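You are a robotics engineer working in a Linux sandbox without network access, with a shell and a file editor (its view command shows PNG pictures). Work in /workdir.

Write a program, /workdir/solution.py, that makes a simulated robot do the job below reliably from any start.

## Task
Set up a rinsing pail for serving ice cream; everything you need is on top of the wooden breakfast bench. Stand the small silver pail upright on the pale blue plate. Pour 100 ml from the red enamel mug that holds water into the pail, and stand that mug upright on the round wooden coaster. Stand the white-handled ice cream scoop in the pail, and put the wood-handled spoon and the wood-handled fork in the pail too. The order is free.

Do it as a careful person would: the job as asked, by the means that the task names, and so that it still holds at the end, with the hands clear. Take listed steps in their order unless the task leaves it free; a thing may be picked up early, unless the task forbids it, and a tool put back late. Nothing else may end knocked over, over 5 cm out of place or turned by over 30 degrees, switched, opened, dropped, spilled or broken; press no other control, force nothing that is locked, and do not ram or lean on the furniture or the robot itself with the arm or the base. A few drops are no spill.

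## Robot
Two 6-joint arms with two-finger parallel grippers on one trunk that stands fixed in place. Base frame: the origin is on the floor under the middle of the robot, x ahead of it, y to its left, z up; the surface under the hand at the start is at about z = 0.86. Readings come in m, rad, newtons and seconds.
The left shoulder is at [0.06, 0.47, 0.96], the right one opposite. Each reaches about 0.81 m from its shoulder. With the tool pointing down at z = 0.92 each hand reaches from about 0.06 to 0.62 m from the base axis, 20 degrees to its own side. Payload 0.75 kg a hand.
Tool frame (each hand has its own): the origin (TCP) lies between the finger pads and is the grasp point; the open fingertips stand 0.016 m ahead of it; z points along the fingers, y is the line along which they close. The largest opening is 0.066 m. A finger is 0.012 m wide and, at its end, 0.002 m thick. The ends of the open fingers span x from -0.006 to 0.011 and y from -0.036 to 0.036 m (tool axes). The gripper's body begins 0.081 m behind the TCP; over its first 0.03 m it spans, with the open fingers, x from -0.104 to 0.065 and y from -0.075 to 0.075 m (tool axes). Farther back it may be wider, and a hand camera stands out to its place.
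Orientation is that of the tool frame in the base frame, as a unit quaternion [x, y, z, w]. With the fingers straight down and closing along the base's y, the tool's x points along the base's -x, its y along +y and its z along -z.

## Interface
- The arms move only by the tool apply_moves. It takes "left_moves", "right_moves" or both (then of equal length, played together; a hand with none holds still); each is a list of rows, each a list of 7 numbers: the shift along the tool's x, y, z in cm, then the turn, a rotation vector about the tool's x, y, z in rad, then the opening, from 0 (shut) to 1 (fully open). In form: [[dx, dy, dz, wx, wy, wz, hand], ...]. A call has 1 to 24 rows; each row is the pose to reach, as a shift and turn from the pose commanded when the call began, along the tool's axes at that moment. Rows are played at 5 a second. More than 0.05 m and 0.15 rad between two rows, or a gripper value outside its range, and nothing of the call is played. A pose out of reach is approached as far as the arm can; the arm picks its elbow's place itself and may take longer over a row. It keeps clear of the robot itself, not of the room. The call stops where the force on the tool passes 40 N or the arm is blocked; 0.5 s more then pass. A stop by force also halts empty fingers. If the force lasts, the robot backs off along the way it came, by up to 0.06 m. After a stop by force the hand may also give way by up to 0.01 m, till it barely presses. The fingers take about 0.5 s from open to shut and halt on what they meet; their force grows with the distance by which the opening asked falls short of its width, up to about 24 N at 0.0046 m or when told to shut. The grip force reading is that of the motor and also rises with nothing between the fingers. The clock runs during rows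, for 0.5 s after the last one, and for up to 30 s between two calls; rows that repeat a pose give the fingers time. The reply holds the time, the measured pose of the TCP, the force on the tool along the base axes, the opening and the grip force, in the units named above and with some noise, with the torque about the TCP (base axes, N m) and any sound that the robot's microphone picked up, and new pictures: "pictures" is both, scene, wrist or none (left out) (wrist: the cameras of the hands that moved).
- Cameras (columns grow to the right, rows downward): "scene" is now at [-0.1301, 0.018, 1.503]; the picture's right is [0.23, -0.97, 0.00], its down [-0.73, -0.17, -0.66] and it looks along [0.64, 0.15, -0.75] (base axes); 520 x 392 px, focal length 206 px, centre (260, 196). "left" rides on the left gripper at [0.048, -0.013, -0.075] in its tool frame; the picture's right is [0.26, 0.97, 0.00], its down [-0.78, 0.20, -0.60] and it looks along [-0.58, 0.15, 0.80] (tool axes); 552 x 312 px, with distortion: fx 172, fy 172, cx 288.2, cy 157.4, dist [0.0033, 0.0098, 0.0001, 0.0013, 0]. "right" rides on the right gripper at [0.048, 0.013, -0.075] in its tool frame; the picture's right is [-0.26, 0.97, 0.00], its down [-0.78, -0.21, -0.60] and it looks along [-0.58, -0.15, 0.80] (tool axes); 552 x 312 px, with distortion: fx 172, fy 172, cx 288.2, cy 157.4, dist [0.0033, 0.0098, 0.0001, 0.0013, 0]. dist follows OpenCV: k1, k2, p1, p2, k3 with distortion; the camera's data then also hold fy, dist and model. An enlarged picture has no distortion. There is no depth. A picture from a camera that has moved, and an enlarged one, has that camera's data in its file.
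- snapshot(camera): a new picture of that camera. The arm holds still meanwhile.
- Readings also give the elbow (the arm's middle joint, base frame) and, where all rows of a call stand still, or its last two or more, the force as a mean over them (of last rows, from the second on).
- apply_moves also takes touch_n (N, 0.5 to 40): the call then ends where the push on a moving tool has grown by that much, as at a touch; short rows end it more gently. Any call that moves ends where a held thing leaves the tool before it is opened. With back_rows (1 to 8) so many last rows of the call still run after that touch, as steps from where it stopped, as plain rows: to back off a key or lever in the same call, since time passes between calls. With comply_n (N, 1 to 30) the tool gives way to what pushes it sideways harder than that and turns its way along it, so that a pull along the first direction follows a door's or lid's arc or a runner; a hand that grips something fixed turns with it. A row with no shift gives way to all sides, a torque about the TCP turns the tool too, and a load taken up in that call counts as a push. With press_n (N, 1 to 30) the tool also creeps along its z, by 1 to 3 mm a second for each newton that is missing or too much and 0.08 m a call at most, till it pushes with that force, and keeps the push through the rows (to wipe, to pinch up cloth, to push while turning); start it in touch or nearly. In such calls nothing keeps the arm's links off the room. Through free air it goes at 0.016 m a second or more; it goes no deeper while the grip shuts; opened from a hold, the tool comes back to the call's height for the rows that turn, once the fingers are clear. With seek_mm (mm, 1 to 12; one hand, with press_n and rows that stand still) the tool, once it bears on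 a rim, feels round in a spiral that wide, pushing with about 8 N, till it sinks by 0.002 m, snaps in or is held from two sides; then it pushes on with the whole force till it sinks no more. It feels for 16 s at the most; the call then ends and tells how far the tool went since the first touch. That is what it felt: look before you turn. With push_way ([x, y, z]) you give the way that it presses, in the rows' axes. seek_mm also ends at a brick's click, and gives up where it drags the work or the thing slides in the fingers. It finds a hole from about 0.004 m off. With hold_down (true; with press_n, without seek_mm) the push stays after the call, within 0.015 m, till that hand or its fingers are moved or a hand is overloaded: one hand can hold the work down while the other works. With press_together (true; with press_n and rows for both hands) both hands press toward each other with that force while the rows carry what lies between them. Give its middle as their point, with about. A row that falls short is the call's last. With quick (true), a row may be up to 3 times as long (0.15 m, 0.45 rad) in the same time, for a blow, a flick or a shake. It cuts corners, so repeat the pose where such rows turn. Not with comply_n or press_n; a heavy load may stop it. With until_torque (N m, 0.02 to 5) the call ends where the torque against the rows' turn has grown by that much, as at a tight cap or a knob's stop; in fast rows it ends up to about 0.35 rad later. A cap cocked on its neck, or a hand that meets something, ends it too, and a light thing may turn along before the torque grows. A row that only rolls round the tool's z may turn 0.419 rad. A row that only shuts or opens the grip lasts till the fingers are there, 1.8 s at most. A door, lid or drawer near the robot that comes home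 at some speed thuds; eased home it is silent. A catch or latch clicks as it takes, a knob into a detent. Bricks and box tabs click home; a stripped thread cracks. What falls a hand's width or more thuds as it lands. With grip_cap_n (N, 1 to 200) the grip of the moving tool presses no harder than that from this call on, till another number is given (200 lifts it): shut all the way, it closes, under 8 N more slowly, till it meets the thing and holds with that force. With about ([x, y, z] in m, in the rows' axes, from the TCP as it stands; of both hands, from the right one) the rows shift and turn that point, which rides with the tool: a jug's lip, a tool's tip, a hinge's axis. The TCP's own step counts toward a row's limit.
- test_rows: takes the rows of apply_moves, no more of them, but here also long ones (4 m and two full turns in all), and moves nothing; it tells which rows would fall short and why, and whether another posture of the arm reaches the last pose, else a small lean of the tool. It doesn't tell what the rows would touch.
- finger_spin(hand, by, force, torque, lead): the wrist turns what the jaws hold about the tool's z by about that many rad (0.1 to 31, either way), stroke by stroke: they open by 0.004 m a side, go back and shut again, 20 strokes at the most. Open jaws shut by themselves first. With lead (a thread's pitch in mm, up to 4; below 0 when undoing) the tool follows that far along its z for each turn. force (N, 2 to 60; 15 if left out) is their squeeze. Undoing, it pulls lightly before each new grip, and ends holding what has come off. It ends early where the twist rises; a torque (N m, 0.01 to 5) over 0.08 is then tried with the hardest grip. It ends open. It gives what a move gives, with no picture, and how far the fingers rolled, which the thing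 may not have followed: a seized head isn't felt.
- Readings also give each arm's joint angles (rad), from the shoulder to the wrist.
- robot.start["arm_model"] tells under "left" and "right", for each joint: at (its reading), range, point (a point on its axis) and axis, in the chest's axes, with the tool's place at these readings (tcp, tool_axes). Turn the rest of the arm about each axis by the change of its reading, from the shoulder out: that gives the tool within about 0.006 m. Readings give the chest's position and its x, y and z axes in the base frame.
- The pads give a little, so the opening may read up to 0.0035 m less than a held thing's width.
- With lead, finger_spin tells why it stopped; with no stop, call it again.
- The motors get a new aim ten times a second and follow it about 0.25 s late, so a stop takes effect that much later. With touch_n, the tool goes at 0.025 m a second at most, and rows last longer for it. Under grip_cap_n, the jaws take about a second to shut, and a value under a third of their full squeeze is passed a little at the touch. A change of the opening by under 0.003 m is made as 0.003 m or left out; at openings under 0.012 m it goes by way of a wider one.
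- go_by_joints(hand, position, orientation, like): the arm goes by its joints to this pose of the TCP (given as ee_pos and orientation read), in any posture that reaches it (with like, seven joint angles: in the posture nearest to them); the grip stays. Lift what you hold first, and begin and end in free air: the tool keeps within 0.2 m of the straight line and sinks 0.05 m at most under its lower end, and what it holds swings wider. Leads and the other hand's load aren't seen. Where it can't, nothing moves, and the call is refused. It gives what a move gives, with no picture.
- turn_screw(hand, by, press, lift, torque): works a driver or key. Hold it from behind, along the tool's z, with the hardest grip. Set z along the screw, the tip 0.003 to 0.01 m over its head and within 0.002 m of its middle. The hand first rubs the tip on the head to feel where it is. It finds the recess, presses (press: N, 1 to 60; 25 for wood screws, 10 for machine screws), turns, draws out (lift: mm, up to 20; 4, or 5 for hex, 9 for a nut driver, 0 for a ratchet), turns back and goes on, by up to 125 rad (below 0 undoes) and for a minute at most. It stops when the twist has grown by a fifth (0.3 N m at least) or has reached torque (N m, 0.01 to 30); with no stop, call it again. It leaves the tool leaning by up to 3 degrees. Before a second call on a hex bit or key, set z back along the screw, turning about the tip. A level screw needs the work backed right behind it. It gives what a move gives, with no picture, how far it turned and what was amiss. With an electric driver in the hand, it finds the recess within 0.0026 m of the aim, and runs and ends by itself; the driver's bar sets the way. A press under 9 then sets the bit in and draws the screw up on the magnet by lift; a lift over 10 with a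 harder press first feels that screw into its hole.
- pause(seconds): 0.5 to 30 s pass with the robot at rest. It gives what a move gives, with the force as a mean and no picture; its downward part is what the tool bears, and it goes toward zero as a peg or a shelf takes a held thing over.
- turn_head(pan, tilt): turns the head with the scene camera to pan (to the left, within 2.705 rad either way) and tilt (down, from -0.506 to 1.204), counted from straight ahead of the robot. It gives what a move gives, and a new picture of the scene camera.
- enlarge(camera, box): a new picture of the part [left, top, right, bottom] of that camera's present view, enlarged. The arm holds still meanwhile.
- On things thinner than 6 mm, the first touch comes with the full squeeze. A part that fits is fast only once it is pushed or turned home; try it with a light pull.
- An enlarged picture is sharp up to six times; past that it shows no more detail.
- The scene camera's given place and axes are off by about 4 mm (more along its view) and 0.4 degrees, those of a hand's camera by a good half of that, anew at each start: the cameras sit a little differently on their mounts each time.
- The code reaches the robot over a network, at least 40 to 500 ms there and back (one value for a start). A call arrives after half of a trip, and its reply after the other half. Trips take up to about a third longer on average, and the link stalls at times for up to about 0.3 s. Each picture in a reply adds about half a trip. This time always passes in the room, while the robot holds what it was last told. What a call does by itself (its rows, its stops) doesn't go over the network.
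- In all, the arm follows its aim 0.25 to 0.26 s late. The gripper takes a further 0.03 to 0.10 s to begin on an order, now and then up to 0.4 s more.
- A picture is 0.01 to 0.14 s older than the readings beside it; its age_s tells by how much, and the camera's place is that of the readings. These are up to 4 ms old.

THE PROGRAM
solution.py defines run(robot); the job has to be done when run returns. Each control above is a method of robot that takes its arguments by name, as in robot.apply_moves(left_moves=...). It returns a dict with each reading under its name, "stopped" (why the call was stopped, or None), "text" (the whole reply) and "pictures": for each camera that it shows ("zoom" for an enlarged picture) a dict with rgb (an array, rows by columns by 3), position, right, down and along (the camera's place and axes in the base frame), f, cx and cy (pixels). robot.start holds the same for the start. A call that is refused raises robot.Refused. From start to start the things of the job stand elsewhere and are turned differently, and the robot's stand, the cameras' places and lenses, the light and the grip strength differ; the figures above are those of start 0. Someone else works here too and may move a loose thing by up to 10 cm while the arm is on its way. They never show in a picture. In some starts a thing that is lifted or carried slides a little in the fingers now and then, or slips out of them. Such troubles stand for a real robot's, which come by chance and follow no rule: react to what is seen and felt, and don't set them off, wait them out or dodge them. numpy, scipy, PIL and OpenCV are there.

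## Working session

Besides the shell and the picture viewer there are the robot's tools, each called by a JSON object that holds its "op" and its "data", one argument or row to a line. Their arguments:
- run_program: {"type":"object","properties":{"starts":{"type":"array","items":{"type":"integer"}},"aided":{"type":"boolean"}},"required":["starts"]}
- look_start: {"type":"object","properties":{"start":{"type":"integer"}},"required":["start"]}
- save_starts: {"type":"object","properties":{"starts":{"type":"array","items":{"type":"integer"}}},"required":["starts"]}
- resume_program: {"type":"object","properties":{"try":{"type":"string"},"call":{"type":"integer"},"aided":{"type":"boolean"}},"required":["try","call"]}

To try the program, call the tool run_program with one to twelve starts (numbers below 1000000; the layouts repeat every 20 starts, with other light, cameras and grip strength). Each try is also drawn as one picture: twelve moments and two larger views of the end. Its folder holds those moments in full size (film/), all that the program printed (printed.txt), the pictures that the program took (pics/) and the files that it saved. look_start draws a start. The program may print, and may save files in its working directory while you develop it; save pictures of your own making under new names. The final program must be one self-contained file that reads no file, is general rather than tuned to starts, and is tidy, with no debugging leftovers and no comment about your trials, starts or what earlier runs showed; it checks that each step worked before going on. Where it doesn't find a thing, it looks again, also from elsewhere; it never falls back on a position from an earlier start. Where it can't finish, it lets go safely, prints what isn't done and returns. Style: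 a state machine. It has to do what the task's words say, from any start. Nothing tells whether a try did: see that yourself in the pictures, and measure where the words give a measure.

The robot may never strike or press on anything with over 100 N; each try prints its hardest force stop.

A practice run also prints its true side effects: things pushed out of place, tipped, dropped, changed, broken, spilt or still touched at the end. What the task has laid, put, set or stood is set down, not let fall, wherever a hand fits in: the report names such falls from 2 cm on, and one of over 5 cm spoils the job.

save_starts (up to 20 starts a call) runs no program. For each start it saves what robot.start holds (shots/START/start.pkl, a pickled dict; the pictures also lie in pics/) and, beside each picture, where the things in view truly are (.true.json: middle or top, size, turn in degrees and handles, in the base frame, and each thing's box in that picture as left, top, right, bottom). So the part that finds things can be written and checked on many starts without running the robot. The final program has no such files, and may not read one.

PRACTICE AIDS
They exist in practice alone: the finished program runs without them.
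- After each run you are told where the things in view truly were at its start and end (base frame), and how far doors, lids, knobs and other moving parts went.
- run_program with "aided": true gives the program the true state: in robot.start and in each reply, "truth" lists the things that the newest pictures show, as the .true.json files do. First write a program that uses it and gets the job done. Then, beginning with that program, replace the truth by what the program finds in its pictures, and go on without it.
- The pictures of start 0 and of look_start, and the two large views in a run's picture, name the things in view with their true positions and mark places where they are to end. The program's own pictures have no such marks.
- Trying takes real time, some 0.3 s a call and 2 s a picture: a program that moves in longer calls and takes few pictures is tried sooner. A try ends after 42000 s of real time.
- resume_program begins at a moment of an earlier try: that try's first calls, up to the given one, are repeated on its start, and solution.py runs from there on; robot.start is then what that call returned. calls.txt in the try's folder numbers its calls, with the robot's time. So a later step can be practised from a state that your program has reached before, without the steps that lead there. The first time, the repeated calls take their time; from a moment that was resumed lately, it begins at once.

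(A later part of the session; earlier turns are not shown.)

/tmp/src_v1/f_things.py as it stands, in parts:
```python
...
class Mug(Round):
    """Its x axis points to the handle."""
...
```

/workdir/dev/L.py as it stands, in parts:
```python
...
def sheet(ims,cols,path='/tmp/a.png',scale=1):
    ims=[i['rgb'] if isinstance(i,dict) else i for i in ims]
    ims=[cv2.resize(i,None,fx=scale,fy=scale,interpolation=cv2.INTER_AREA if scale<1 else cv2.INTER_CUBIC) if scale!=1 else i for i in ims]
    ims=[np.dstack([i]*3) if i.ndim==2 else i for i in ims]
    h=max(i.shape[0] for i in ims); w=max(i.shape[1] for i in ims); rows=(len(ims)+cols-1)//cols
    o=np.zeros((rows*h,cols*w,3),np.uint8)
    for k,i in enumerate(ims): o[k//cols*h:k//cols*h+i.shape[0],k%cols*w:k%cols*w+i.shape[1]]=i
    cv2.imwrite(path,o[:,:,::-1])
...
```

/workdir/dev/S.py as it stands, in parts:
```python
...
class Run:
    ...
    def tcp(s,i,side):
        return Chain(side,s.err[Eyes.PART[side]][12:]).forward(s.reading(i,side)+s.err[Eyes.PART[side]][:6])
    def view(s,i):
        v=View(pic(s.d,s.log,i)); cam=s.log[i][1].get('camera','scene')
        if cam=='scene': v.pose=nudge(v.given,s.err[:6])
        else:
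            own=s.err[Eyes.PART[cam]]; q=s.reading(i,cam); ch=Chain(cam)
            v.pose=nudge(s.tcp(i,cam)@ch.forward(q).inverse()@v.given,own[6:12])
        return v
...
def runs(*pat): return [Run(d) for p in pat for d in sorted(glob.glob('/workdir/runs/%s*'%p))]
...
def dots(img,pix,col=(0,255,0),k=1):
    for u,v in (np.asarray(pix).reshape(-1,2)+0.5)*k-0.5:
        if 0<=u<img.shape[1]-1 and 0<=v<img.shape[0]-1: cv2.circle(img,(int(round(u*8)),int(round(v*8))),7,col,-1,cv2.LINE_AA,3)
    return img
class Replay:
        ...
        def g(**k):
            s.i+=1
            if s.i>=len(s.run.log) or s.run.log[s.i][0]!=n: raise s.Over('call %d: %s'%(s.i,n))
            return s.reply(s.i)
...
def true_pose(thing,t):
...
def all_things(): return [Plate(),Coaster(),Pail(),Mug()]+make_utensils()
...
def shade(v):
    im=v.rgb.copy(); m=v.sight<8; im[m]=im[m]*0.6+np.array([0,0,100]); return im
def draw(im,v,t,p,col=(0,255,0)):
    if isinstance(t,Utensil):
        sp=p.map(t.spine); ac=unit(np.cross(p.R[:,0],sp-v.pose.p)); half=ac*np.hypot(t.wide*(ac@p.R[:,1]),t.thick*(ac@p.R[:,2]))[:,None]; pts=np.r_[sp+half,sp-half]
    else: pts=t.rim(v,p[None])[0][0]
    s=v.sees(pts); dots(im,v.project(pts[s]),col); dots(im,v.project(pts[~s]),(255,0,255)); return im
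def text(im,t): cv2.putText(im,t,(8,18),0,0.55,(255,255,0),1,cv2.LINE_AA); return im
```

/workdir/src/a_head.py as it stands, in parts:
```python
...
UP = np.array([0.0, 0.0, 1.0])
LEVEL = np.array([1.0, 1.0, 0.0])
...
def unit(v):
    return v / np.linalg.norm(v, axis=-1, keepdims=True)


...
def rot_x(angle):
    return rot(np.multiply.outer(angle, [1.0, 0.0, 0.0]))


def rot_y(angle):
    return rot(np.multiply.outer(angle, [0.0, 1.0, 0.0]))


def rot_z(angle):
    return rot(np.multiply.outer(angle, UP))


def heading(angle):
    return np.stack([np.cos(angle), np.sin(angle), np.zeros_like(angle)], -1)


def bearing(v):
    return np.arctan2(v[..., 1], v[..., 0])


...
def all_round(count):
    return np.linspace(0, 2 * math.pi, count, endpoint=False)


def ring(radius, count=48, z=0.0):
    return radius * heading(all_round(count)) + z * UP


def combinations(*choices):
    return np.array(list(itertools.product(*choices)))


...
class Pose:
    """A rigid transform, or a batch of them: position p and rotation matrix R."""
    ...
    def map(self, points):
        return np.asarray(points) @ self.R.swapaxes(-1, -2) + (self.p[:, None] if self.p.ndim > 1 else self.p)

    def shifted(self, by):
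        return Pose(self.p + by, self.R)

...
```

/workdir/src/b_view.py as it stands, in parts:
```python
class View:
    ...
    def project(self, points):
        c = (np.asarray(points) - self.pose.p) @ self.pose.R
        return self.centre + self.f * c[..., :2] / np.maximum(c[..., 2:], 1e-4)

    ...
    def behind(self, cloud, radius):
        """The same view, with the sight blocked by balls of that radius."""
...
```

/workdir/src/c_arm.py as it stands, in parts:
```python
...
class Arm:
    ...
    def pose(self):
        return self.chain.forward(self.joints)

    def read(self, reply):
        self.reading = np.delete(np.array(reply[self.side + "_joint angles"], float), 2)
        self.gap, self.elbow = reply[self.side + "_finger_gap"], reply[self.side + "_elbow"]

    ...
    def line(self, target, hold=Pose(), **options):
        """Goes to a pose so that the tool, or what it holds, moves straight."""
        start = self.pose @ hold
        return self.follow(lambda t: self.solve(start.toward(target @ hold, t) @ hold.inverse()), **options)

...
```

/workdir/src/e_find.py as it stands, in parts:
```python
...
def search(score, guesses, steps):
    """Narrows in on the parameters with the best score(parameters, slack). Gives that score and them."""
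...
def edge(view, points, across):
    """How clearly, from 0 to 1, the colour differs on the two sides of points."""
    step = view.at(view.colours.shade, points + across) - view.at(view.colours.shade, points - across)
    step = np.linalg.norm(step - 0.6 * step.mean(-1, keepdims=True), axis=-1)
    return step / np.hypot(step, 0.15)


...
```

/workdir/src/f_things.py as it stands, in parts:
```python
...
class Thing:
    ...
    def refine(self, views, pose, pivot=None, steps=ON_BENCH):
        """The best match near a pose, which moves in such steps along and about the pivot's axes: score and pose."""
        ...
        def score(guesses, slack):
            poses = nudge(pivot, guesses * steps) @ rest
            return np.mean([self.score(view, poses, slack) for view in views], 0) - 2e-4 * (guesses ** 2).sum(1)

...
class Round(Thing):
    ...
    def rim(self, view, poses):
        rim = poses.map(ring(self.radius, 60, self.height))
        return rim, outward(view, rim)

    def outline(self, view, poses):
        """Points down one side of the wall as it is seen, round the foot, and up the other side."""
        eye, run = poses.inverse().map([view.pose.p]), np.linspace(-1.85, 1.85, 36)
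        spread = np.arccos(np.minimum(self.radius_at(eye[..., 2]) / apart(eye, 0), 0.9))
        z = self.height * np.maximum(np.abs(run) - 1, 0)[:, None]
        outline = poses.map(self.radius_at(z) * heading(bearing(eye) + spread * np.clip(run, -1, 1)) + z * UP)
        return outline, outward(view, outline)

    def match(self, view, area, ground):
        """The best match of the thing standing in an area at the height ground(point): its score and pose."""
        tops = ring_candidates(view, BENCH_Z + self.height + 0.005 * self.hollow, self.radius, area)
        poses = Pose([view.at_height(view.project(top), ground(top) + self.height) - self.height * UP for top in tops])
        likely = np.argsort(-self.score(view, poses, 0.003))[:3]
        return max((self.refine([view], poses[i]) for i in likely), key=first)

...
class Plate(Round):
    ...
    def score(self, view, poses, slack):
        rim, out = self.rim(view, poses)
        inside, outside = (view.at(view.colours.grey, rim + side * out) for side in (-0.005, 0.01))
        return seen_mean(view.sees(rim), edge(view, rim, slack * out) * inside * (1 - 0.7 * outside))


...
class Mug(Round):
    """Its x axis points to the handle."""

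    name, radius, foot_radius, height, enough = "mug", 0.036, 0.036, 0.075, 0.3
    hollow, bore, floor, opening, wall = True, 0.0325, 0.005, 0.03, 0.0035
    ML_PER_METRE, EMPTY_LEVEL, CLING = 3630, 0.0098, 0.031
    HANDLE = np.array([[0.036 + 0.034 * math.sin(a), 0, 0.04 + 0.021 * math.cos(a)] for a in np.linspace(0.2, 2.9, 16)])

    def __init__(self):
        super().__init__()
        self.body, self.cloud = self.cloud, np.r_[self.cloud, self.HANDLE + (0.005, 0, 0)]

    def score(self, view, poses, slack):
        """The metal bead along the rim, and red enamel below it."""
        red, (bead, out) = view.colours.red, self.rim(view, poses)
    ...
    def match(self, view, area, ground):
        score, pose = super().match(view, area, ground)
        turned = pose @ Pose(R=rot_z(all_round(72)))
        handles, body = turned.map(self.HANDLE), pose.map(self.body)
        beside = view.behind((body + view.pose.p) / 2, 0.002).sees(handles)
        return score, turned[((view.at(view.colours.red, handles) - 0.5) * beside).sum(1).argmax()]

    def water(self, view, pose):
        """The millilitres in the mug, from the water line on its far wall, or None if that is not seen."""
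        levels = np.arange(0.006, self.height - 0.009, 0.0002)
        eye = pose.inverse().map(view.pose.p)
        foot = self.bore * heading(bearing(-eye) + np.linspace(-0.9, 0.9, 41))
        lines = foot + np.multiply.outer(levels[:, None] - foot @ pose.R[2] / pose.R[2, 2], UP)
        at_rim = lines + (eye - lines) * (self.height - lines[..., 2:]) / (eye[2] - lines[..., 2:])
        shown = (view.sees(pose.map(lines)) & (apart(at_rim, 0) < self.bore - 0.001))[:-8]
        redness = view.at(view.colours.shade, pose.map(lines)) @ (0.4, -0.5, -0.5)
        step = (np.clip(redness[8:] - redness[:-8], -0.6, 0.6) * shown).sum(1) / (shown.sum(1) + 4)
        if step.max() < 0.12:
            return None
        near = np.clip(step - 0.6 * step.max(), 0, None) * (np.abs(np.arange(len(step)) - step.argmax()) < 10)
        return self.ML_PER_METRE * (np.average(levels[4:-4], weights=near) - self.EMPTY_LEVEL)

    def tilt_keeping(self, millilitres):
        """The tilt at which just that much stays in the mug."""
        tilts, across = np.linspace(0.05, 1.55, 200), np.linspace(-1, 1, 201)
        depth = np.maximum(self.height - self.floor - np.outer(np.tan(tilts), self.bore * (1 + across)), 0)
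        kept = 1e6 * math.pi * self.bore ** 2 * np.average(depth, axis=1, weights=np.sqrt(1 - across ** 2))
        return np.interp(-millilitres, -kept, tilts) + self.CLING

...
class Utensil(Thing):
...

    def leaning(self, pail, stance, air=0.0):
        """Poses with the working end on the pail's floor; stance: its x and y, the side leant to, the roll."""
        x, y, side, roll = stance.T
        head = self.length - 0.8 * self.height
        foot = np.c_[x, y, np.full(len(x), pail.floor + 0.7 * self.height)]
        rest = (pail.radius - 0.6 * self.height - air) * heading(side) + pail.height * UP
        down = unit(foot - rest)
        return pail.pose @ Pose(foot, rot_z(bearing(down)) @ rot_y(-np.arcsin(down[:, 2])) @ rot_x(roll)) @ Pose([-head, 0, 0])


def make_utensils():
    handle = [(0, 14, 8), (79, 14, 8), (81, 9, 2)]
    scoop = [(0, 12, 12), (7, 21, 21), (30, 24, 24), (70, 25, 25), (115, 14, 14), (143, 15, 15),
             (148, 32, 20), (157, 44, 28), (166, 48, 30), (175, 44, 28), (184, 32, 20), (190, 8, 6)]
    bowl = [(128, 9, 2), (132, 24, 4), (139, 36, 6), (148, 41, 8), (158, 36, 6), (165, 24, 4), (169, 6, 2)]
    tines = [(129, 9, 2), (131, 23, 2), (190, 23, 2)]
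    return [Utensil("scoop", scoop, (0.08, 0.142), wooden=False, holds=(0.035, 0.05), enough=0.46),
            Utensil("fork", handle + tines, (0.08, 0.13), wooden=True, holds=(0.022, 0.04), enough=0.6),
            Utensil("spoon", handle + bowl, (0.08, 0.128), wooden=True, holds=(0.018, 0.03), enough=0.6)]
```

View /tmp/a.png

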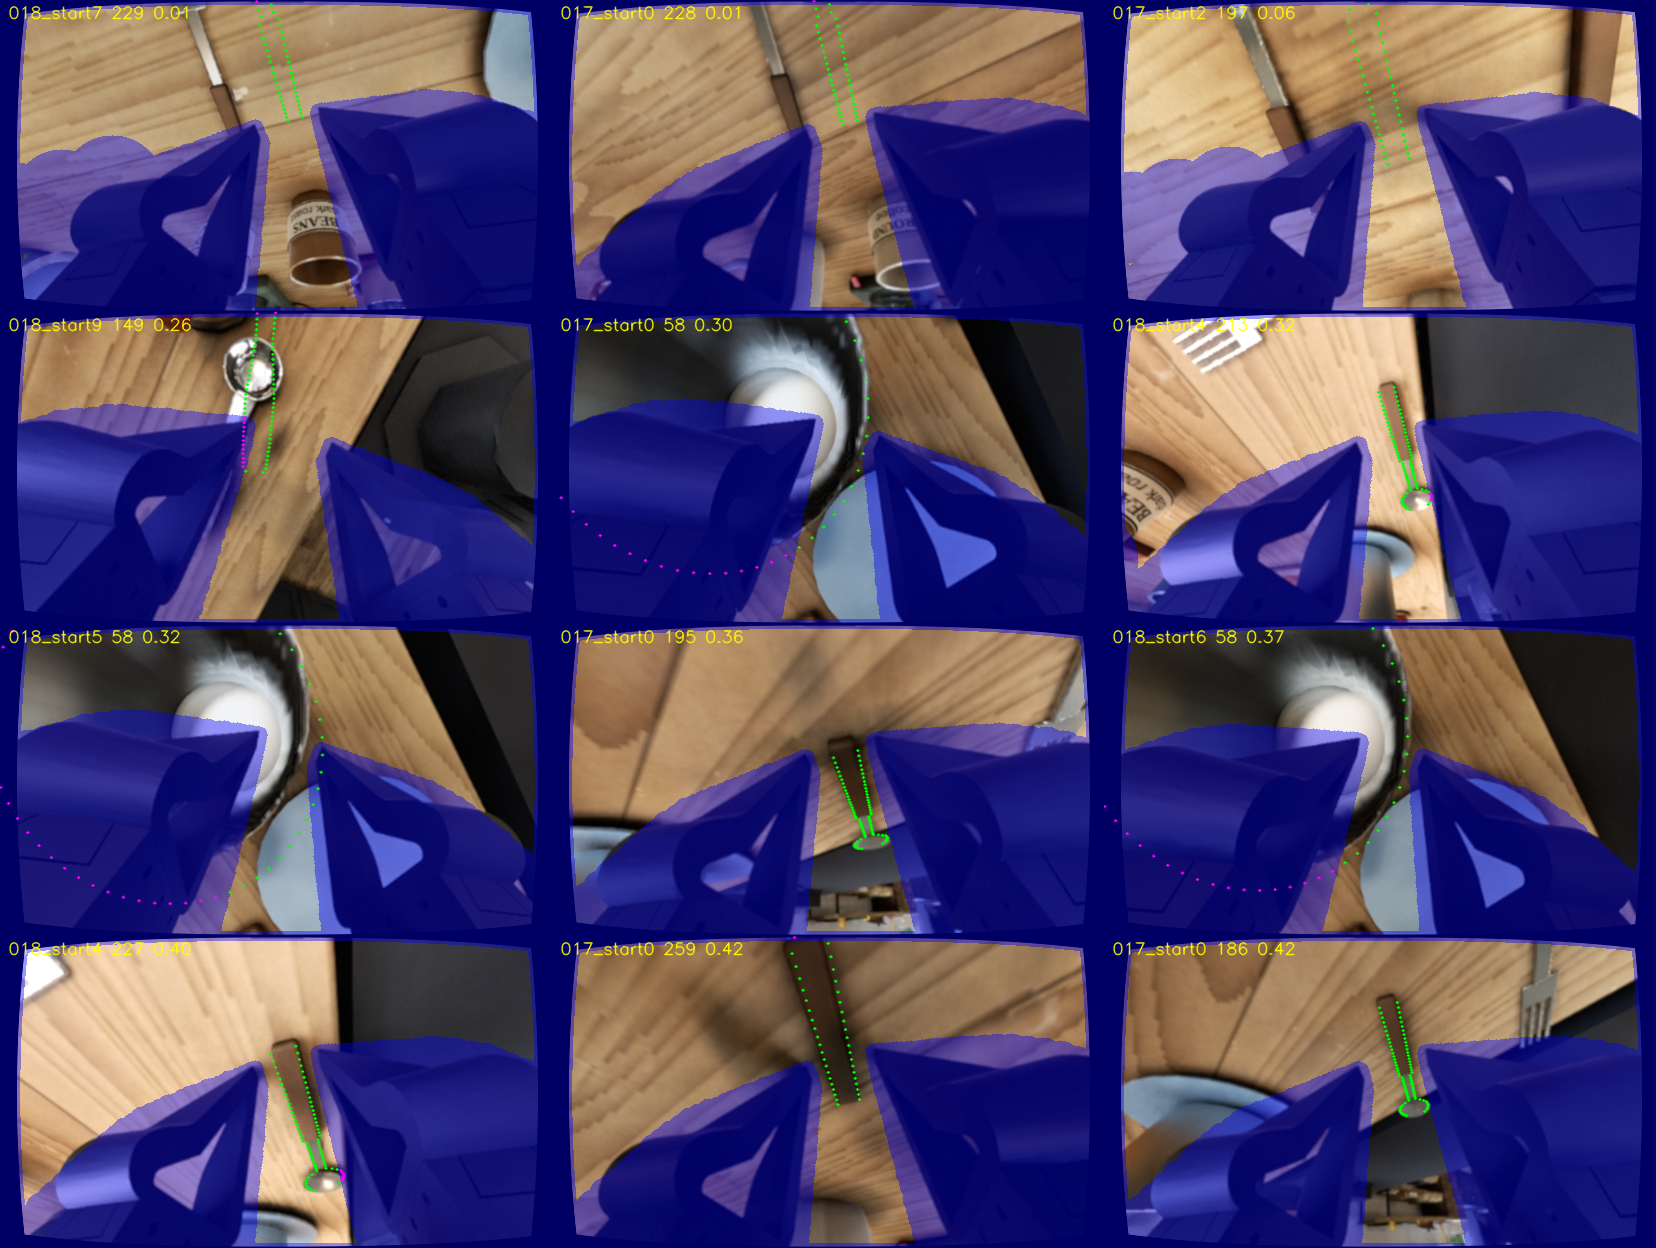

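```bash
cd /workdir && cat > dev/ev3.py <<'E'
# in-hand refinement
exec(open('/workdir/dev/S.py').read())
out=collections.defaultdict(list); ims=[]
for r in runs(*sys.argv[1:]):
    P=r.pics(); st=r.states('choose')[0]; shift=(st[2]['poses']['plate'][0]-true_pose(Plate(),r.T['plate']).p)*LEVEL
    for n,i in enumerate(P[:-1]):
        st=r.state_at(i); cam,f=r.kind(i)
        if cam not in('left','right') or not st[2]['thing'] or r.kind(P[n+1])[0]!='scene' or P[n+1]!=i+1: continue
        a=r.arm(i,cam); things={t.name:t for t in all_things()}; t=things[st[2]['thing']]
        if a.gap>t.wall+0.004 or st[1]=='recover': continue
        if st[1]=='take': st=[x for x in r.states() if x[0]>=i][0]
        hold=Pose(*st[2]['hold']); vs=[r.mview(i),r.mview(i+1)]
        if t.name!='pail':
            pl=Pose(*st[2]['poses']['pail']).map(things['pail'].cloud); vs=[v.behind(pl,0.004) for v in vs]
        T=r.truth_at(i+1)[t.name]; c=np.array(T['centre'])+shift
        loc=[t.length/2,0,0] if not t.hollow else [0.0195*(t.name=='mug'),0,t.height/2]
        steps=np.array([.001,.0005,.001,.012,.02,.012]) if t.hollow else np.array([.001,.0005,.0005,.01,.015,.005])
        s,p=t.refine(vs,a.pose@hold,a.pose,steps)
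        e0=((a.pose@hold).map(loc)-c)*1000; e=(p.map(loc)-c)*1000
        sc=[t.score(v,p[None],.0014)[0] for v in vs]
        print(r.name[4:],i,t.name,'%.2f %.2f'%tuple(sc),e0.round().astype(int),e.round().astype(int),'tilt %.0f %.0f true %d'%(np.degrees(np.arccos((a.pose@hold).R[2,2])),np.degrees(np.arccos(p.R[2,2])),T['tilt']))
        out[t.name].append((s,np.linalg.norm(e0),np.linalg.norm(e)))
        ims.append((s,[text(draw(shade(v),v,t,p),'%s %d %.2f'%(r.name,i,x))[:330] for v,x in zip(vs,sc)]))
for n,a in out.items():
    a=np.array(a); print(n,'true',np.sort(a[:,0])[:4].round(2),'err before',a[:,1].mean().round(1),a[:,1].max().round(1),'after',a[:,2].mean().round(1),a[:,2].max().round(1))
ims.sort(key=first); sheet([y for x in ims[:8] for y in x[1]],4,scale=0.8)
E
python3 dev/ev3.py 017 018 > /tmp/e3.txt; tail -5 /tmp/e3.txt; grep -E "start[0479] " /tmp/e3.txt
```

```text
pail true [0.49 0.49 0.49 0.5 ] err before 7.4 28.4 after 4.7 16.9
mug true [0.46 0.6  0.62 0.67] err before 4.2 9.6 after 4.7 11.6
scoop true [0.19 0.22 0.22 0.25] err before 5.3 27.0 after 5.4 20.9
spoon true [0.07 0.1  0.11 0.15] err before 2.5 6.8 after 4.2 9.8
fork true [0.16 0.21 0.25 0.27] err before 3.0 8.3 after 3.6 7.5
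start0 63 pail 0.11 0.89 [-4 -4 -2] [0 0 0] tilt 0 3 true 2
start0 69 pail 0.10 0.92 [-4 -3 -2] [ 0 -1  0] tilt 1 2 true 2
start0 104 mug 0.94 0.71 [1 5 0] [-1  1  1] tilt 0 3 true 0
start0 126 mug 0.84 0.61 [ 6 -4  0] [4 0 0] tilt 1 1 true 0
start0 160 scoop 0.55 0.67 [ 2 -1  0] [1 0 6] tilt 1 2 true 1
start0 166 scoop 0.36 0.60 [ 0 -1 -1] [ 1  1 -2] tilt 63 62 true 63
start0 200 spoon 0.02 0.79 [ 3 -1  1] [ 3 -1  0] tilt 0 1 true 0
start0 208 spoon 0.00 0.48 [ 2 -1  1] [ 1  1 -4] tilt 112 112 true 113
start0 264 fork 0.32 0.77 [ 3 -1  0] [ 3 -1 -2] tilt 0 1 true 0
start0 271 fork 0.42 0.55 [ 2 -1  1] [0 1 1] tilt 110 111 true 110
start4 63 pail 0.94 0.65 [ 3  1 -1] [0 0 0] tilt 0 2 true 2
start4 72 pail 0.91 0.31 [ 0  4 28] [-8 -1 11] tilt 0 6 true 0
start4 105 mug 0.83 0.74 [ 2 -1  0] [ 0 -1 -2] tilt 0 1 true 0
start4 127 mug 0.78 0.80 [ 3 -3  9] [ 4  0 -1] tilt 1 4 true 3
start4 159 scoop 0.18 0.28 [ 1  3 27] [ 1  2 21] tilt 0 5 true 1
start4 188 scoop 0.31 0.48 [3 5 1] [ 2 11  2] tilt 0 2 true 1
start4 193 scoop 0.31 0.70 [0 0 8] [-5 -1  4] tilt 53 54 true 57
start4 232 spoon 0.08 0.74 [ 0 -1 -2] [ 0  0 -1] tilt 0 2 true 1
start4 241 spoon 0.05 0.26 [ 0  0 -1] [-8 -1  0] tilt 90 90 true 91
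start4 277 fork 0.24 0.42 [-2  0  0] [-3  0 -1] tilt 0 1 true 0
start4 283 fork 0.15 0.29 [-6 -6  1] [-5 -4  4] tilt 107 109 true 112
start7 63 pail 0.46 0.67 [-3 -2 -5] [ -7   0 -16] tilt 0 9 true 4
start7 69 pail 0.15 0.88 [-3  0 -5] [ 4  1 -5] tilt 0 4 true 5
start7 105 mug 0.83 0.73 [ 4 -6 -1] [ 0  3 -3] tilt 0 7 true 1
start7 127 mug 0.86 0.64 [ 6 -4  0] [ 2  5 -1] tilt 1 6 true 1
start7 162 scoop 0.25 0.27 [0 4 0] [0 1 0] tilt 0 2 true 1
start7 167 scoop 0.25 0.31 [5 5 0] [0 1 1] tilt 53 58 true 58
start7 203 spoon 0.68 0.00 [ 2 -2  0] [ 2 -1 -3] tilt 0 4 true 0
start7 209 spoon 0.39 0.45 [ 2 -5  4] [1 0 0] tilt 110 113 true 113
start7 265 fork 0.38 0.86 [ 3  0 -1] [ 3  1 -1] tilt 0 1 true 0
start7 274 fork 0.29 0.61 [2 1 2] [ 1  4 -1] tilt 90 93 true 90
start9 63 pail 0.92 0.69 [ 4  0 -1] [ 3 -1 -2] tilt 0 2 true 2
start9 69 pail 0.94 0.18 [ 3  2 -1] [2 1 0] tilt 1 0 true 2
start9 104 mug 0.82 0.82 [-1  1  0] [ 1  0 -2] tilt 1 4 true 1
start9 125 mug 0.80 0.56 [0 3 0] [1 8 2] tilt 1 5 true 1
start9 177 scoop 0.51 0.47 [1 0 0] [ 1 -1  1] tilt 0 1 true 1
start9 183 scoop 0.37 0.66 [ 0  1 -1] [ 5  3 -3] tilt 58 61 true 58
start9 220 spoon 0.62 0.89 [2 1 0] [0 0 1] tilt 0 3 true 0
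start9 225 spoon 0.43 0.30 [2 0 0] [ 5  1 -8] tilt 64 69 true 64
start9 260 fork 0.42 0.85 [2 1 0] [0 1 0] tilt 0 1 true 0
start9 268 fork 0.22 0.29 [-1  1  2] [-1  1  4] tilt 104 105 true 104
```

View /tmp/a.png

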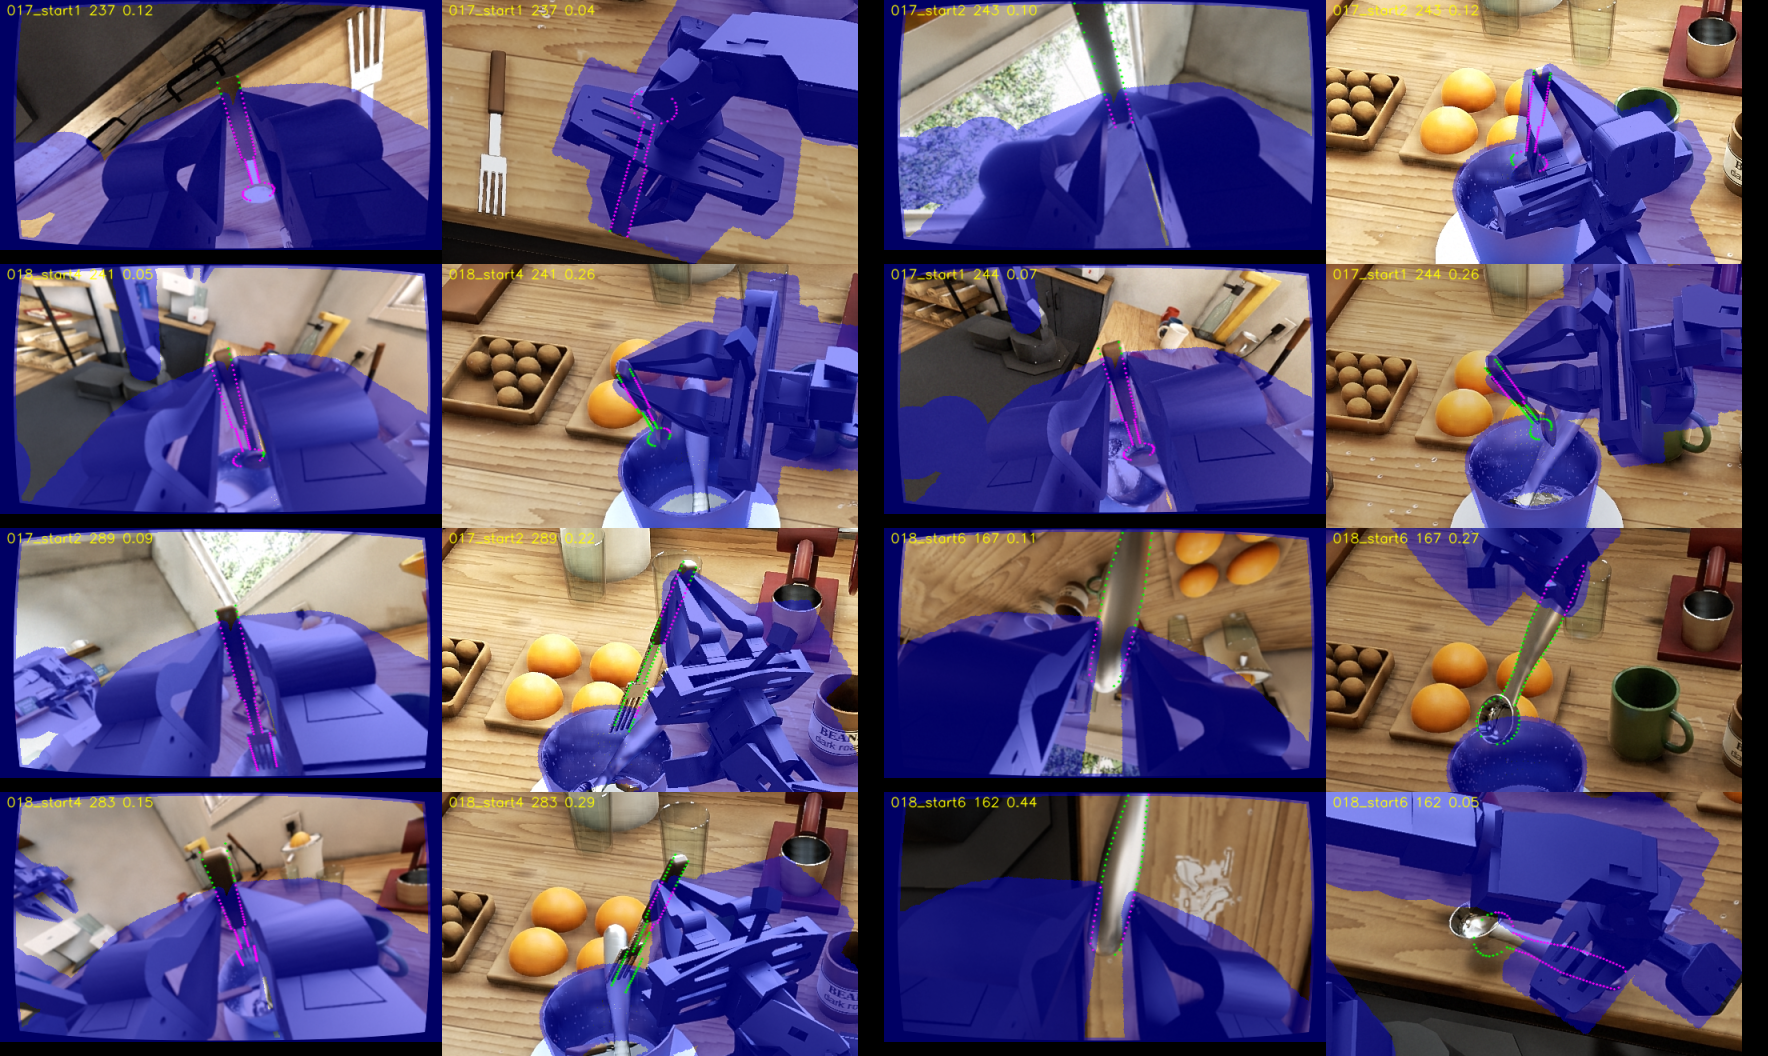

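```bash
cd /workdir && cat > /tmp/t.py <<'E'
exec(open('/workdir/dev/S.py').read())
ims=[]
for r in runs('017','018'):
    i=[i for i in r.pics() if r.kind(i)==('scene',2400)][0]; v=r.view(i); m=Mug(); st=r.state_at(i)
    p0=Pose(*st[2]['poses']['mug']); s,p=m.refine([v],p0); ml=m.water(v,p)
    G=[j for j in r.pics() if r.state_at(j)[1]=='gauge' and r.kind(j)[0]=='left']; g=[]
    for j in G:
        w=r.mview(j); a=r.arm(j,'left'); hold=Pose(*r.state_at(j)[2]['hold'])
        s1,q=m.refine([w],a.pose@hold,a.pose,np.array([.001,.001,.001,0,0,0])); s2,q2=m.refine([w],a.pose@hold,a.pose,np.array([.001,.001,.001,.01,.02,.01]))
        g.append('%.2f %s (z%+.1f) / %.2f %s t%.0f'%(s1,np.round(m.water(w,q) or -99),1000*(q.p-(a.pose@hold).p)[2],s2,np.round(m.water(w,q2) or -99),np.degrees(np.arccos(q2.R[2,2]))))
    H=[j for j in r.pics() if r.state_at(j)[2]['thing']=='mug' and r.kind(j)[0]=='left'][1:3]
    for j in H:
        w=r.mview(j); s1,q=m.refine([w],p); g.append('st %.2f %s'%(s1,np.round(m.water(w,q) or -99)))
    print(r.name[4:],'scene %.2f %.0f'%(s,ml),' | '.join(g))
    lv=ml/m.ML_PER_METRE+m.EMPTY_LEVEL
    im=cv2.resize(v.rgb,None,fx=2,fy=2,interpolation=cv2.INTER_CUBIC)
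    dots(im,v.project(p.map(ring(m.radius,40,m.height))),k=2); dots(im,v.project(p.map(ring(m.bore,40,lv))),(0,255,255),k=2); dots(im,v.project(m.outline(v,p[None])[0][0]),k=2)
    ims.append(im[180:784,220:820])
sheet(ims[:6],3,scale=0.9)
E
python3 /tmp/t.py
```

```text
start0 scene 0.95 127 0.87 133.0 (z+0.8) / 0.90 -99 t1 | 0.90 34.0 (z+2.0) / 0.90 32.0 t1 | st 0.78 143.0 | st 0.82 -99
start1 scene 0.92 134 0.64 137.0 (z-5.5) / 0.69 134.0 t3 | 0.67 23.0 (z-7.0) / 0.72 16.0 t5 | st 0.85 147.0 | st 0.85 138.0
start2 scene 0.93 133 0.96 139.0 (z+1.0) / 0.95 139.0 t1 | 0.95 35.0 (z+0.6) / 0.95 31.0 t1 | st 0.91 155.0 | st 0.92 -99
start3 scene 0.88 128 0.89 137.0 (z+1.5) / 0.89 139.0 t2 | 0.88 37.0 (z+0.7) / 0.88 41.0 t2 | st 0.83 156.0 | st 0.69 -99
start4 scene 0.91 128 0.78 135.0 (z-4.8) / 0.78 134.0 t1 | 0.80 26.0 (z-7.1) / 0.84 42.0 t3 | st 0.87 149.0 | st 0.90 -99
start5 scene 0.95 118 0.64 124.0 (z-2.1) / 0.71 116.0 t7 | 0.64 18.0 (z-2.2) / 0.71 -6.0 t6 | st 0.80 137.0 | st 0.84 124.0
start6 scene 0.90 123 0.85 126.0 (z+4.0) / 0.83 121.0 t4 | 0.85 28.0 (z+3.8) / 0.85 19.0 t2 | st 0.67 137.0 | st 0.76 -99
start7 scene 0.95 120 0.79 123.0 (z+3.5) / 0.80 122.0 t2 | 0.82 29.0 (z+2.4) / 0.83 25.0 t2 | st 0.83 141.0 | st 0.92 -99
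start8 scene 0.91 134 0.82 140.0 (z+1.6) / 0.84 138.0 t3 | 0.83 31.0 (z+3.5) / 0.84 28.0 t1 | st 0.85 158.0 | st 0.89 -99
start9 scene 0.94 117 0.79 119.0 (z+2.3) / 0.81 122.0 t3 | 0.80 9.0 (z+2.6) / 0.80 9.0 t2 | st 0.71 141.0 | st 0.86 -99
```

View /tmp/a.png

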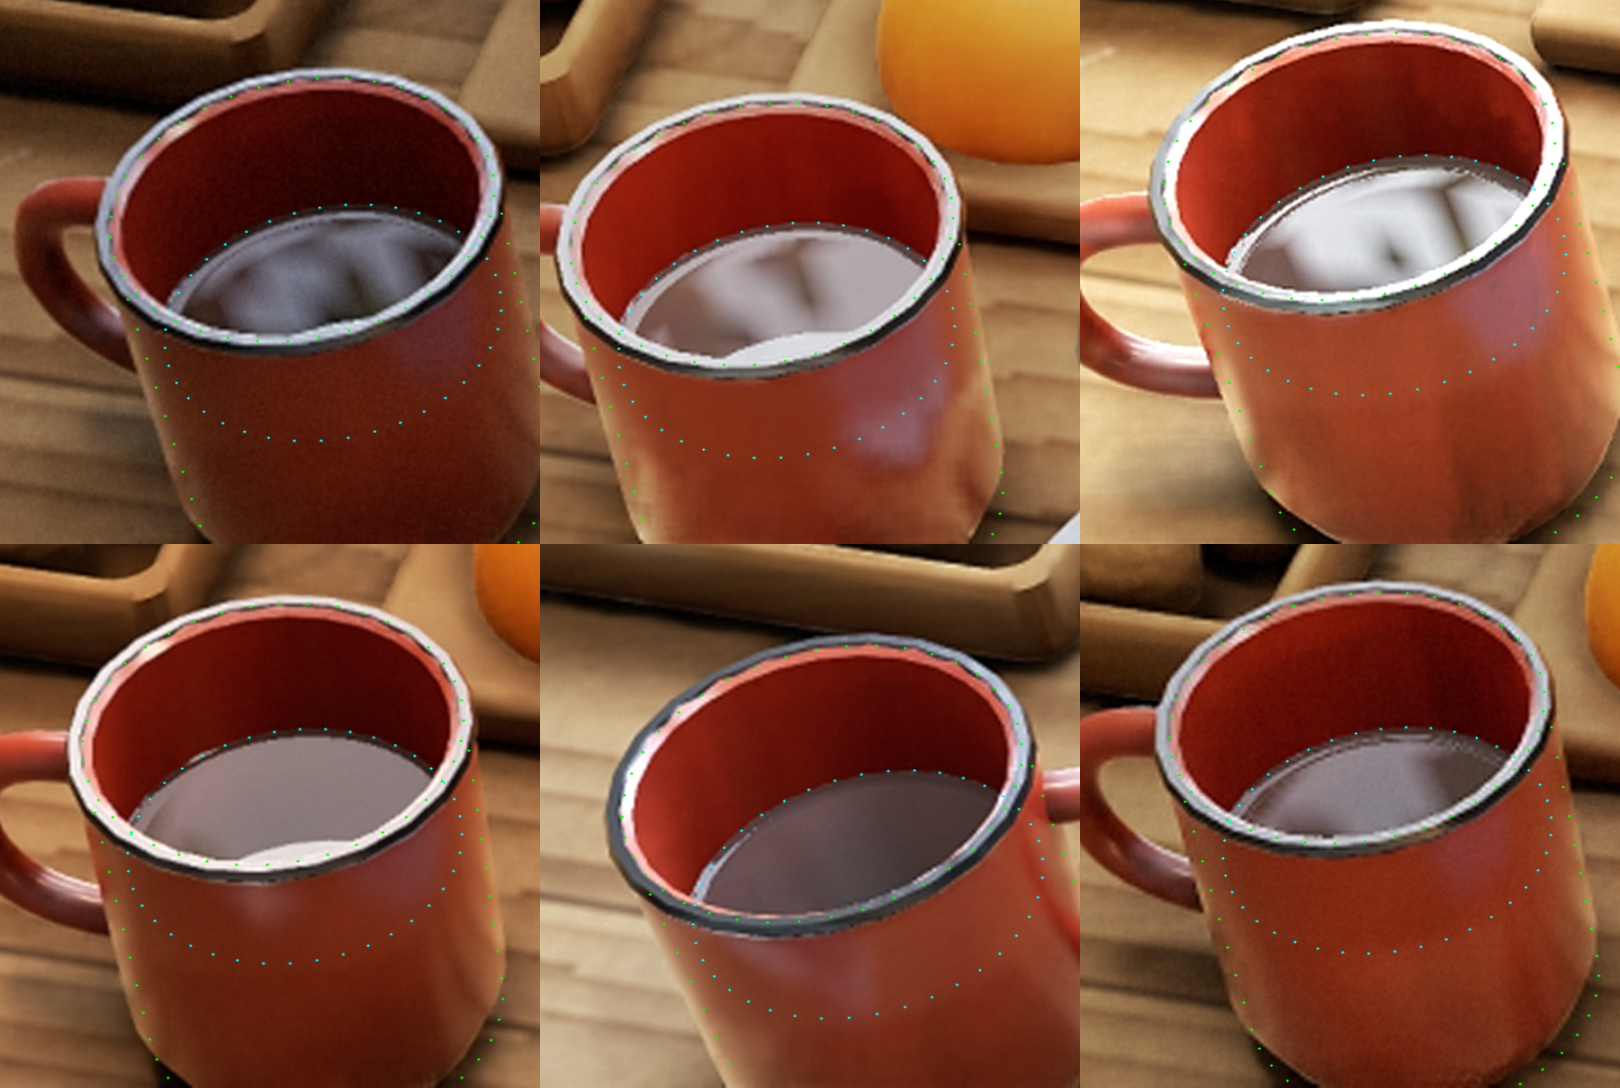

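```bash
cd /workdir && cat > /tmp/t.py <<'E'
exec(open('/workdir/dev/S.py').read())
R=runs('017','018'); D=[]
for r in R:
    i=[i for i in r.pics() if r.kind(i)==('scene',2400)][0]; v=r.view(i); m=Mug(); st=r.state_at(i)
    p=m.refine([v],Pose(*st[2]['poses']['mug']))[1]; row=[(v,p)]
    for j in [j for j in r.pics() if r.state_at(j)[1]=='gauge' and r.kind(j)[0]=='left']:
        w=r.mview(j); a=r.arm(j,'left'); hold=Pose(*r.state_at(j)[2]['hold'])
        row.append((w,m.refine([w],a.pose@hold,a.pose,np.array([.001,.001,.001,0,0,0]))[1]))
    j=[j for j in r.pics() if r.state_at(j)[2]['thing']=='mug' and r.kind(j)[0]=='left'][1]; w=r.mview(j); row.append((w,m.refine([w],p)[1]))
    j=[j for j in r.pics() if r.state_at(j)[1]=='gauge' and r.kind(j)[0]=='scene'][0]
    tilt=np.degrees(np.arccos((r.tcp(j,'left')@hold).R[2,2]))
    D.append((row,tilt,r.truth_at(j)['mug']['tilt'],[l for l in open(r.d+'/printed.txt') if l.startswith('tilt')][0].split()[-1][:4]))
for bore in(.0335,.034,.0345):
    Mug.bore=bore; Mug.EMPTY_LEVEL=.005; Mug.ML_PER_METRE=1e6*math.pi*bore**2; Mug.CLING=0; m=Mug()
    print('bore',bore,'tilts for 82, 26 ml',np.degrees([m.tilt_keeping(82),m.tilt_keeping(26)]))
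    A=np.array([[m.water(v,p) or np.nan for v,p in row] for row,*_ in D])
    print(' gauge-scene',(A[:,1]-A[:,0]).round(),'hover-scene',(A[:,3]-A[:,0]).round())
    if bore==.034:
        for a,d in zip(A,D): print('  ',a.round(),'poured %.0f'%(a[1]-a[2]),'asked',d[3],'tilt %.1f true %d'%d[1:3])
E
python3 /tmp/t.py; ls exp; grep -il "ml" runs/01[456]*/*.txt; cat runs/014_start0/printed.txt | head -20
```

```text
bore 0.0335 tilts for 82, 26 ml [56.051  73.8342]
 gauge-scene [5. 2. 4. 7. 5. 3. 3. 1. 3. 0.] hover-scene [12. 10. 17. 23. 16. 15. 10. 16. 19. 19.]
bore 0.034 tilts for 82, 26 ml [56.2786 73.9255]
 gauge-scene [ 4.  2.  3.  7.  4.  3.  3.  0.  3. -0.] hover-scene [10.  9. 15. 22. 14. 14.  9. 15. 17. 18.]
   [138. 143.  42. 149.] poured 101 asked 74.8 tilt 74.2 true 74
   [146. 147.  32. 155.] poured 115 asked 72.0 tilt 71.6 true 71
   [145. 148.  42. 160.] poured 106 asked 72.6 tilt 72.1 true 72
   [140. 147.  45. 162.] poured 102 asked 73.2 tilt 72.5 true 72
   [140. 144.  33. 154.] poured 110 asked 74.4 tilt 74.1 true 74
   [130. 133.  27. 144.] poured 106 asked 78.8 tilt 78.4 true 77
   [134. 137.  38. 144.] poured 99 asked 76.5 tilt 76.1 true 74
   [132. 132.  37. 146.] poured 95 asked 78.0 tilt 77.6 true 77
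   [146. 149.  39. 163.] poured 110 asked 72.2 tilt 71.7 true 72
   [129. 129.  17. 147.] poured 112 asked 79.2 tilt 79.0 true 79
bore 0.0345 tilts for 82, 26 ml [56.4976 74.0141]
 gauge-scene [ 3.  1.  3.  6.  2.  3.  3. -0.  2. -1.] hover-scene [ 8.  8. 13. 20. 13. 12. 10. 13. 16. 17.]
aid.py
common.py
e1.py
e2.py
e3.py
e4.py
inj.py
p1.py
p2.py
setup.py
simple.py
```

```bash
cd /workdir && python3 - <<'E'
p='src/f_things.py'; s=open(p).read()
s=s.replace("True, 0.0325, 0.005, 0.03, 0.0035","True, 0.034, 0.005, 0.03, 0.0035")
s=s.replace("    ML_PER_METRE, EMPTY_LEVEL, CLING = 3630, 0.0098, 0.031\n","    CLING = 0.033\n")
s=s.replace("return self.ML_PER_METRE * (np.average(levels[4:-4], weights=near) - self.EMPTY_LEVEL)","return self.volume(np.average(levels[4:-4], weights=near) - self.floor)")
s=s.replace("kept = 1e6 * math.pi * self.bore ** 2 * np.average(depth, axis=1, weights=np.sqrt(1 - across ** 2))","kept = self.volume(np.average(depth, axis=1, weights=np.sqrt(1 - across ** 2)))")
s=s.replace("    def water(self","    def volume(self, depth):\n        return 1e6 * math.pi * self.bore ** 2 * depth\n\n    def water(self")
s=s.replace("< self.bore - 0.001","< self.bore - 0.003")
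a=s.index('    def leaning('); b=s.index('def make_utensils')
s=s[:a]+'''    def leaning(self, pail, tips, sides, rolls=0.0, air=0.0):
        """Poses with the tip at points in the pail, and the handle that much air above these sides of its rim."""
        down = unit(tips - pail.radius * heading(sides) - (pail.height + 0.7 * self.height + air) * UP)
        turn = rot_z(bearing(down)) @ rot_y(-np.arcsin(down[..., 2])) @ rot_x(rolls)
        return Pose(pail.pose.p + tips, turn) @ Pose([-self.length, 0, 0])

    def match_inside(self, view, pail):
        """The best match of the thing leaning in the pail, where it tends to slide to the floor's edge."""
        def poses(guess):
            side, skew, out, up = guess.T
            return self.leaning(pail, np.multiply.outer(pail.floor + np.abs(up), UP)
                                - ((0.046 + out) * heading(side + skew).T).T, side)

        def score(guesses, slack):
            return self.score(view, poses(guesses), slack) - guesses ** 2 @ (0, 0.01, 400, 50)

        best, guess = search(score, combinations(all_round(120), np.linspace(-1.2, 1.2, 13), [0], (0, 0.02)),
                             (0.015, 0.04, 0.001, 0.002))
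        return best, poses(guess)


'''+s[b:]
open(p,'w').write(s)
E
cat > dev/ev4.py <<'E'
# in-pail fits against flat fits
exec(open('/workdir/dev/S.py').read())
AREA=(0.12,0.64,-0.6,0.8)
out=collections.defaultdict(list); ims=[]
for r in runs(*sys.argv[1:]):
    st=r.states('choose')[0]; shift=(st[2]['poses']['plate'][0]-true_pose(Plate(),r.T['plate']).p)*LEVEL
    for k,I in enumerate(r.surveys()):
        T=r.truth_at(I[-1])
        if k<3: continue
        v=r.sv(k); things=all_things(); pail,mug=things[2:4]
        for t in things: t.pose=true_pose(t,T[t.name]).shifted(shift)
        pail.pose=pail.refine([v],Pose(pail.pose.p))[1]
        near=r.view(I[0]-1).behind(pail.points,0.004); v=v.behind(np.r_[pail.points,mug.points],0.004); line=[]; im=near.rgb.copy()
        for t in (things[4],things[6],things[5]):
            inside=T[t.name]['foot_top_z'][1]>0.95; t0=time.time()
            s,p=t.match_inside(near,pail); dt=time.time()-t0; f,q=t.match(v,AREA,None)
            e=1000*(p.map([t.length/2,0,0])-T[t.name]['centre']-shift)
            line.append('%s%s %.2f/%.2f %s'%(t.name,'*'*inside,s,f,e.round().astype(int) if inside else ''))
            out[t.name,inside].append((s,f)); t.pose=p if inside else q
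            if inside or s>0.2: draw(im,near,t,p,(0,255,0) if inside else (255,0,0))
            near=near.behind(t.points,0.004); v=v.behind(t.points,0.004)
        print(r.name[4:],k,' | '.join(line),flush=True)
    ims.append(im)
for n,a in sorted(out.items()):
    a=np.array(a); print(n,'in pail %.2f..%.2f flat %.2f..%.2f'%(a[:,0].min(),a[:,0].max(),a[:,1].min(),a[:,1].max()))
sheet(ims,4,scale=0.85)
E
python3 dev/ev4.py 017 018
```

```text
start0 3 scoop 0.69/0.60  | spoon 0.27/0.78  | fork 0.24/0.81 
start0 4 scoop* 0.84/0.48 [2 1 0] | spoon 0.33/0.78  | fork 0.27/0.81 
start0 5 scoop* 0.81/0.48 [2 0 0] | spoon* 0.63/0.51 [ 1  5 -3] | fork 0.28/0.81 
start0 6 scoop* 0.81/0.49 [1 0 1] | spoon* 0.60/0.51 [ 2  4 -3] | fork 0.28/0.82 
start0 7 scoop* 0.68/0.48 [ 2 -1 -1] | spoon* 0.55/0.21 [ 2  4 -4] | fork* 0.63/0.21 [ 15   3 -12]
start1 3 scoop 0.38/0.60  | spoon 0.31/0.72  | fork 0.34/0.85 
start1 4 scoop 0.67/0.59  | spoon 0.30/0.72  | fork 0.25/0.85 
start1 5 scoop* 0.70/0.41 [1 2 0] | spoon 0.42/0.72  | fork 0.41/0.85 
start1 6 scoop* 0.68/0.40 [ 1  3 -1] | spoon* 0.62/0.50 [ 6  2 -2] | fork 0.44/0.85 
start1 7 scoop* 0.58/0.37 [ 1  3 -1] | spoon* 0.69/0.28 [14 17  1] | fork* 0.47/0.25 [ -5  27 -31]
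start2 3 scoop 0.72/0.63  | spoon 0.28/0.68  | fork 0.24/0.74 
start2 4 scoop* 0.71/0.31 [-50  14   3] | spoon 0.34/0.68  | fork 0.26/0.74 
start2 5 scoop* 0.68/0.34 [-50  14   2] | spoon 0.29/0.66  | fork 0.26/0.74 
start2 6 scoop* 0.70/0.31 [-47  15   0] | spoon* 0.71/0.43 [ -9 -16   8] | fork 0.32/0.74 
start2 7 scoop* 0.66/0.38 [-45  15  -1] | spoon* 0.72/0.28 [-4 -9  2] | fork* 0.44/0.28 [-3  6 -6]
start3 3 scoop 0.62/0.59  | spoon 0.27/0.75  | fork 0.28/0.83 
start3 4 scoop* 0.62/0.22 [ -6 -25   7] | spoon 0.49/0.75  | fork 0.46/0.83 
start3 5 scoop* 0.56/0.24 [ -7 -24   7] | spoon* 0.51/0.48 [10  5 -3] | fork 0.51/0.83 
start4 3 scoop 0.48/0.55  | spoon 0.20/0.73  | fork 0.20/0.81 
start4 4 scoop 0.52/0.57  | spoon 0.20/0.73  | fork 0.20/0.81 
start4 5 scoop* 0.86/0.47 [1 0 1] | spoon 0.16/0.73  | fork 0.19/0.81 
start4 6 scoop* 0.85/0.45 [1 1 1] | spoon* 0.48/0.52 [ 4  0 -1] | fork 0.19/0.81 
start4 7 scoop* 0.88/0.48 [2 1 0] | spoon* 0.41/0.50 [-2  1  8] | fork 0.23/0.79 
start5 3 scoop 0.68/0.56  | spoon 0.30/0.79  | fork 0.31/0.83 
start6 3 scoop 0.58/0.50  | spoon 0.27/0.74  | fork 0.26/0.80 
start6 4 scoop* 0.54/0.28 [-48   4  -3] | spoon 0.23/0.74  | fork 0.21/0.80 
start7 3 scoop 0.54/0.70  | spoon 0.23/0.72  | fork 0.24/0.83 
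start7 4 scoop* 0.70/0.21 [ 3  3 -1] | spoon 0.29/0.72  | fork 0.33/0.83 
start7 5 scoop* 0.60/0.22 [-1 -5  0] | spoon* 0.77/0.49 [ 4  2 -3] | fork 0.41/0.84 
start7 6 scoop* 0.65/0.22 [2 1 2] | spoon* 0.53/0.46 [6 2 2] | fork 0.33/0.78 
start7 7 scoop* 0.68/0.21 [-2  0  6] | spoon* 0.76/0.28 [32 -4 22] | fork* 0.47/0.26 [-14  -3  -5]
start8 3 scoop 0.31/0.69  | spoon 0.30/0.76  | fork 0.24/0.81 
start8 4 scoop* 0.60/0.24 [ 5 -8  0] | spoon 0.36/0.76  | fork 0.32/0.80 
start8 5 scoop* 0.65/0.24 [ 8 -5  0] | spoon* 0.52/0.49 [-5  3  5] | fork 0.32/0.77 
start9 3 scoop 0.64/0.53  | spoon 0.19/0.81  | fork 0.19/0.85 
start9 4 scoop 0.63/0.53  | spoon 0.19/0.81  | fork 0.22/0.85 
start9 5 scoop* 0.83/0.56 [ 1  2 -2] | spoon 0.24/0.81  | fork 0.21/0.85 
start9 6 scoop* 0.83/0.54 [ 1  1 -1] | spoon* 0.61/0.52 [ 2  8 -3] | fork 0.28/0.85 
start9 7 scoop* 0.78/0.60 [ 1  1 -1] | spoon* 0.59/0.55 [-2  7 -1] | fork 0.38/0.82 
('fork', False) in pail 0.19..0.51 flat 0.74..0.85
('fork', True) in pail 0.44..0.63 flat 0.21..0.28
('scoop', False) in pail 0.31..0.72 flat 0.50..0.70
('scoop', True) in pail 0.54..0.88 flat 0.21..0.60
('spoon', False) in pail 0.16..0.49 flat 0.66..0.81
('spoon', True) in pail 0.41..0.77 flat 0.21..0.55
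```

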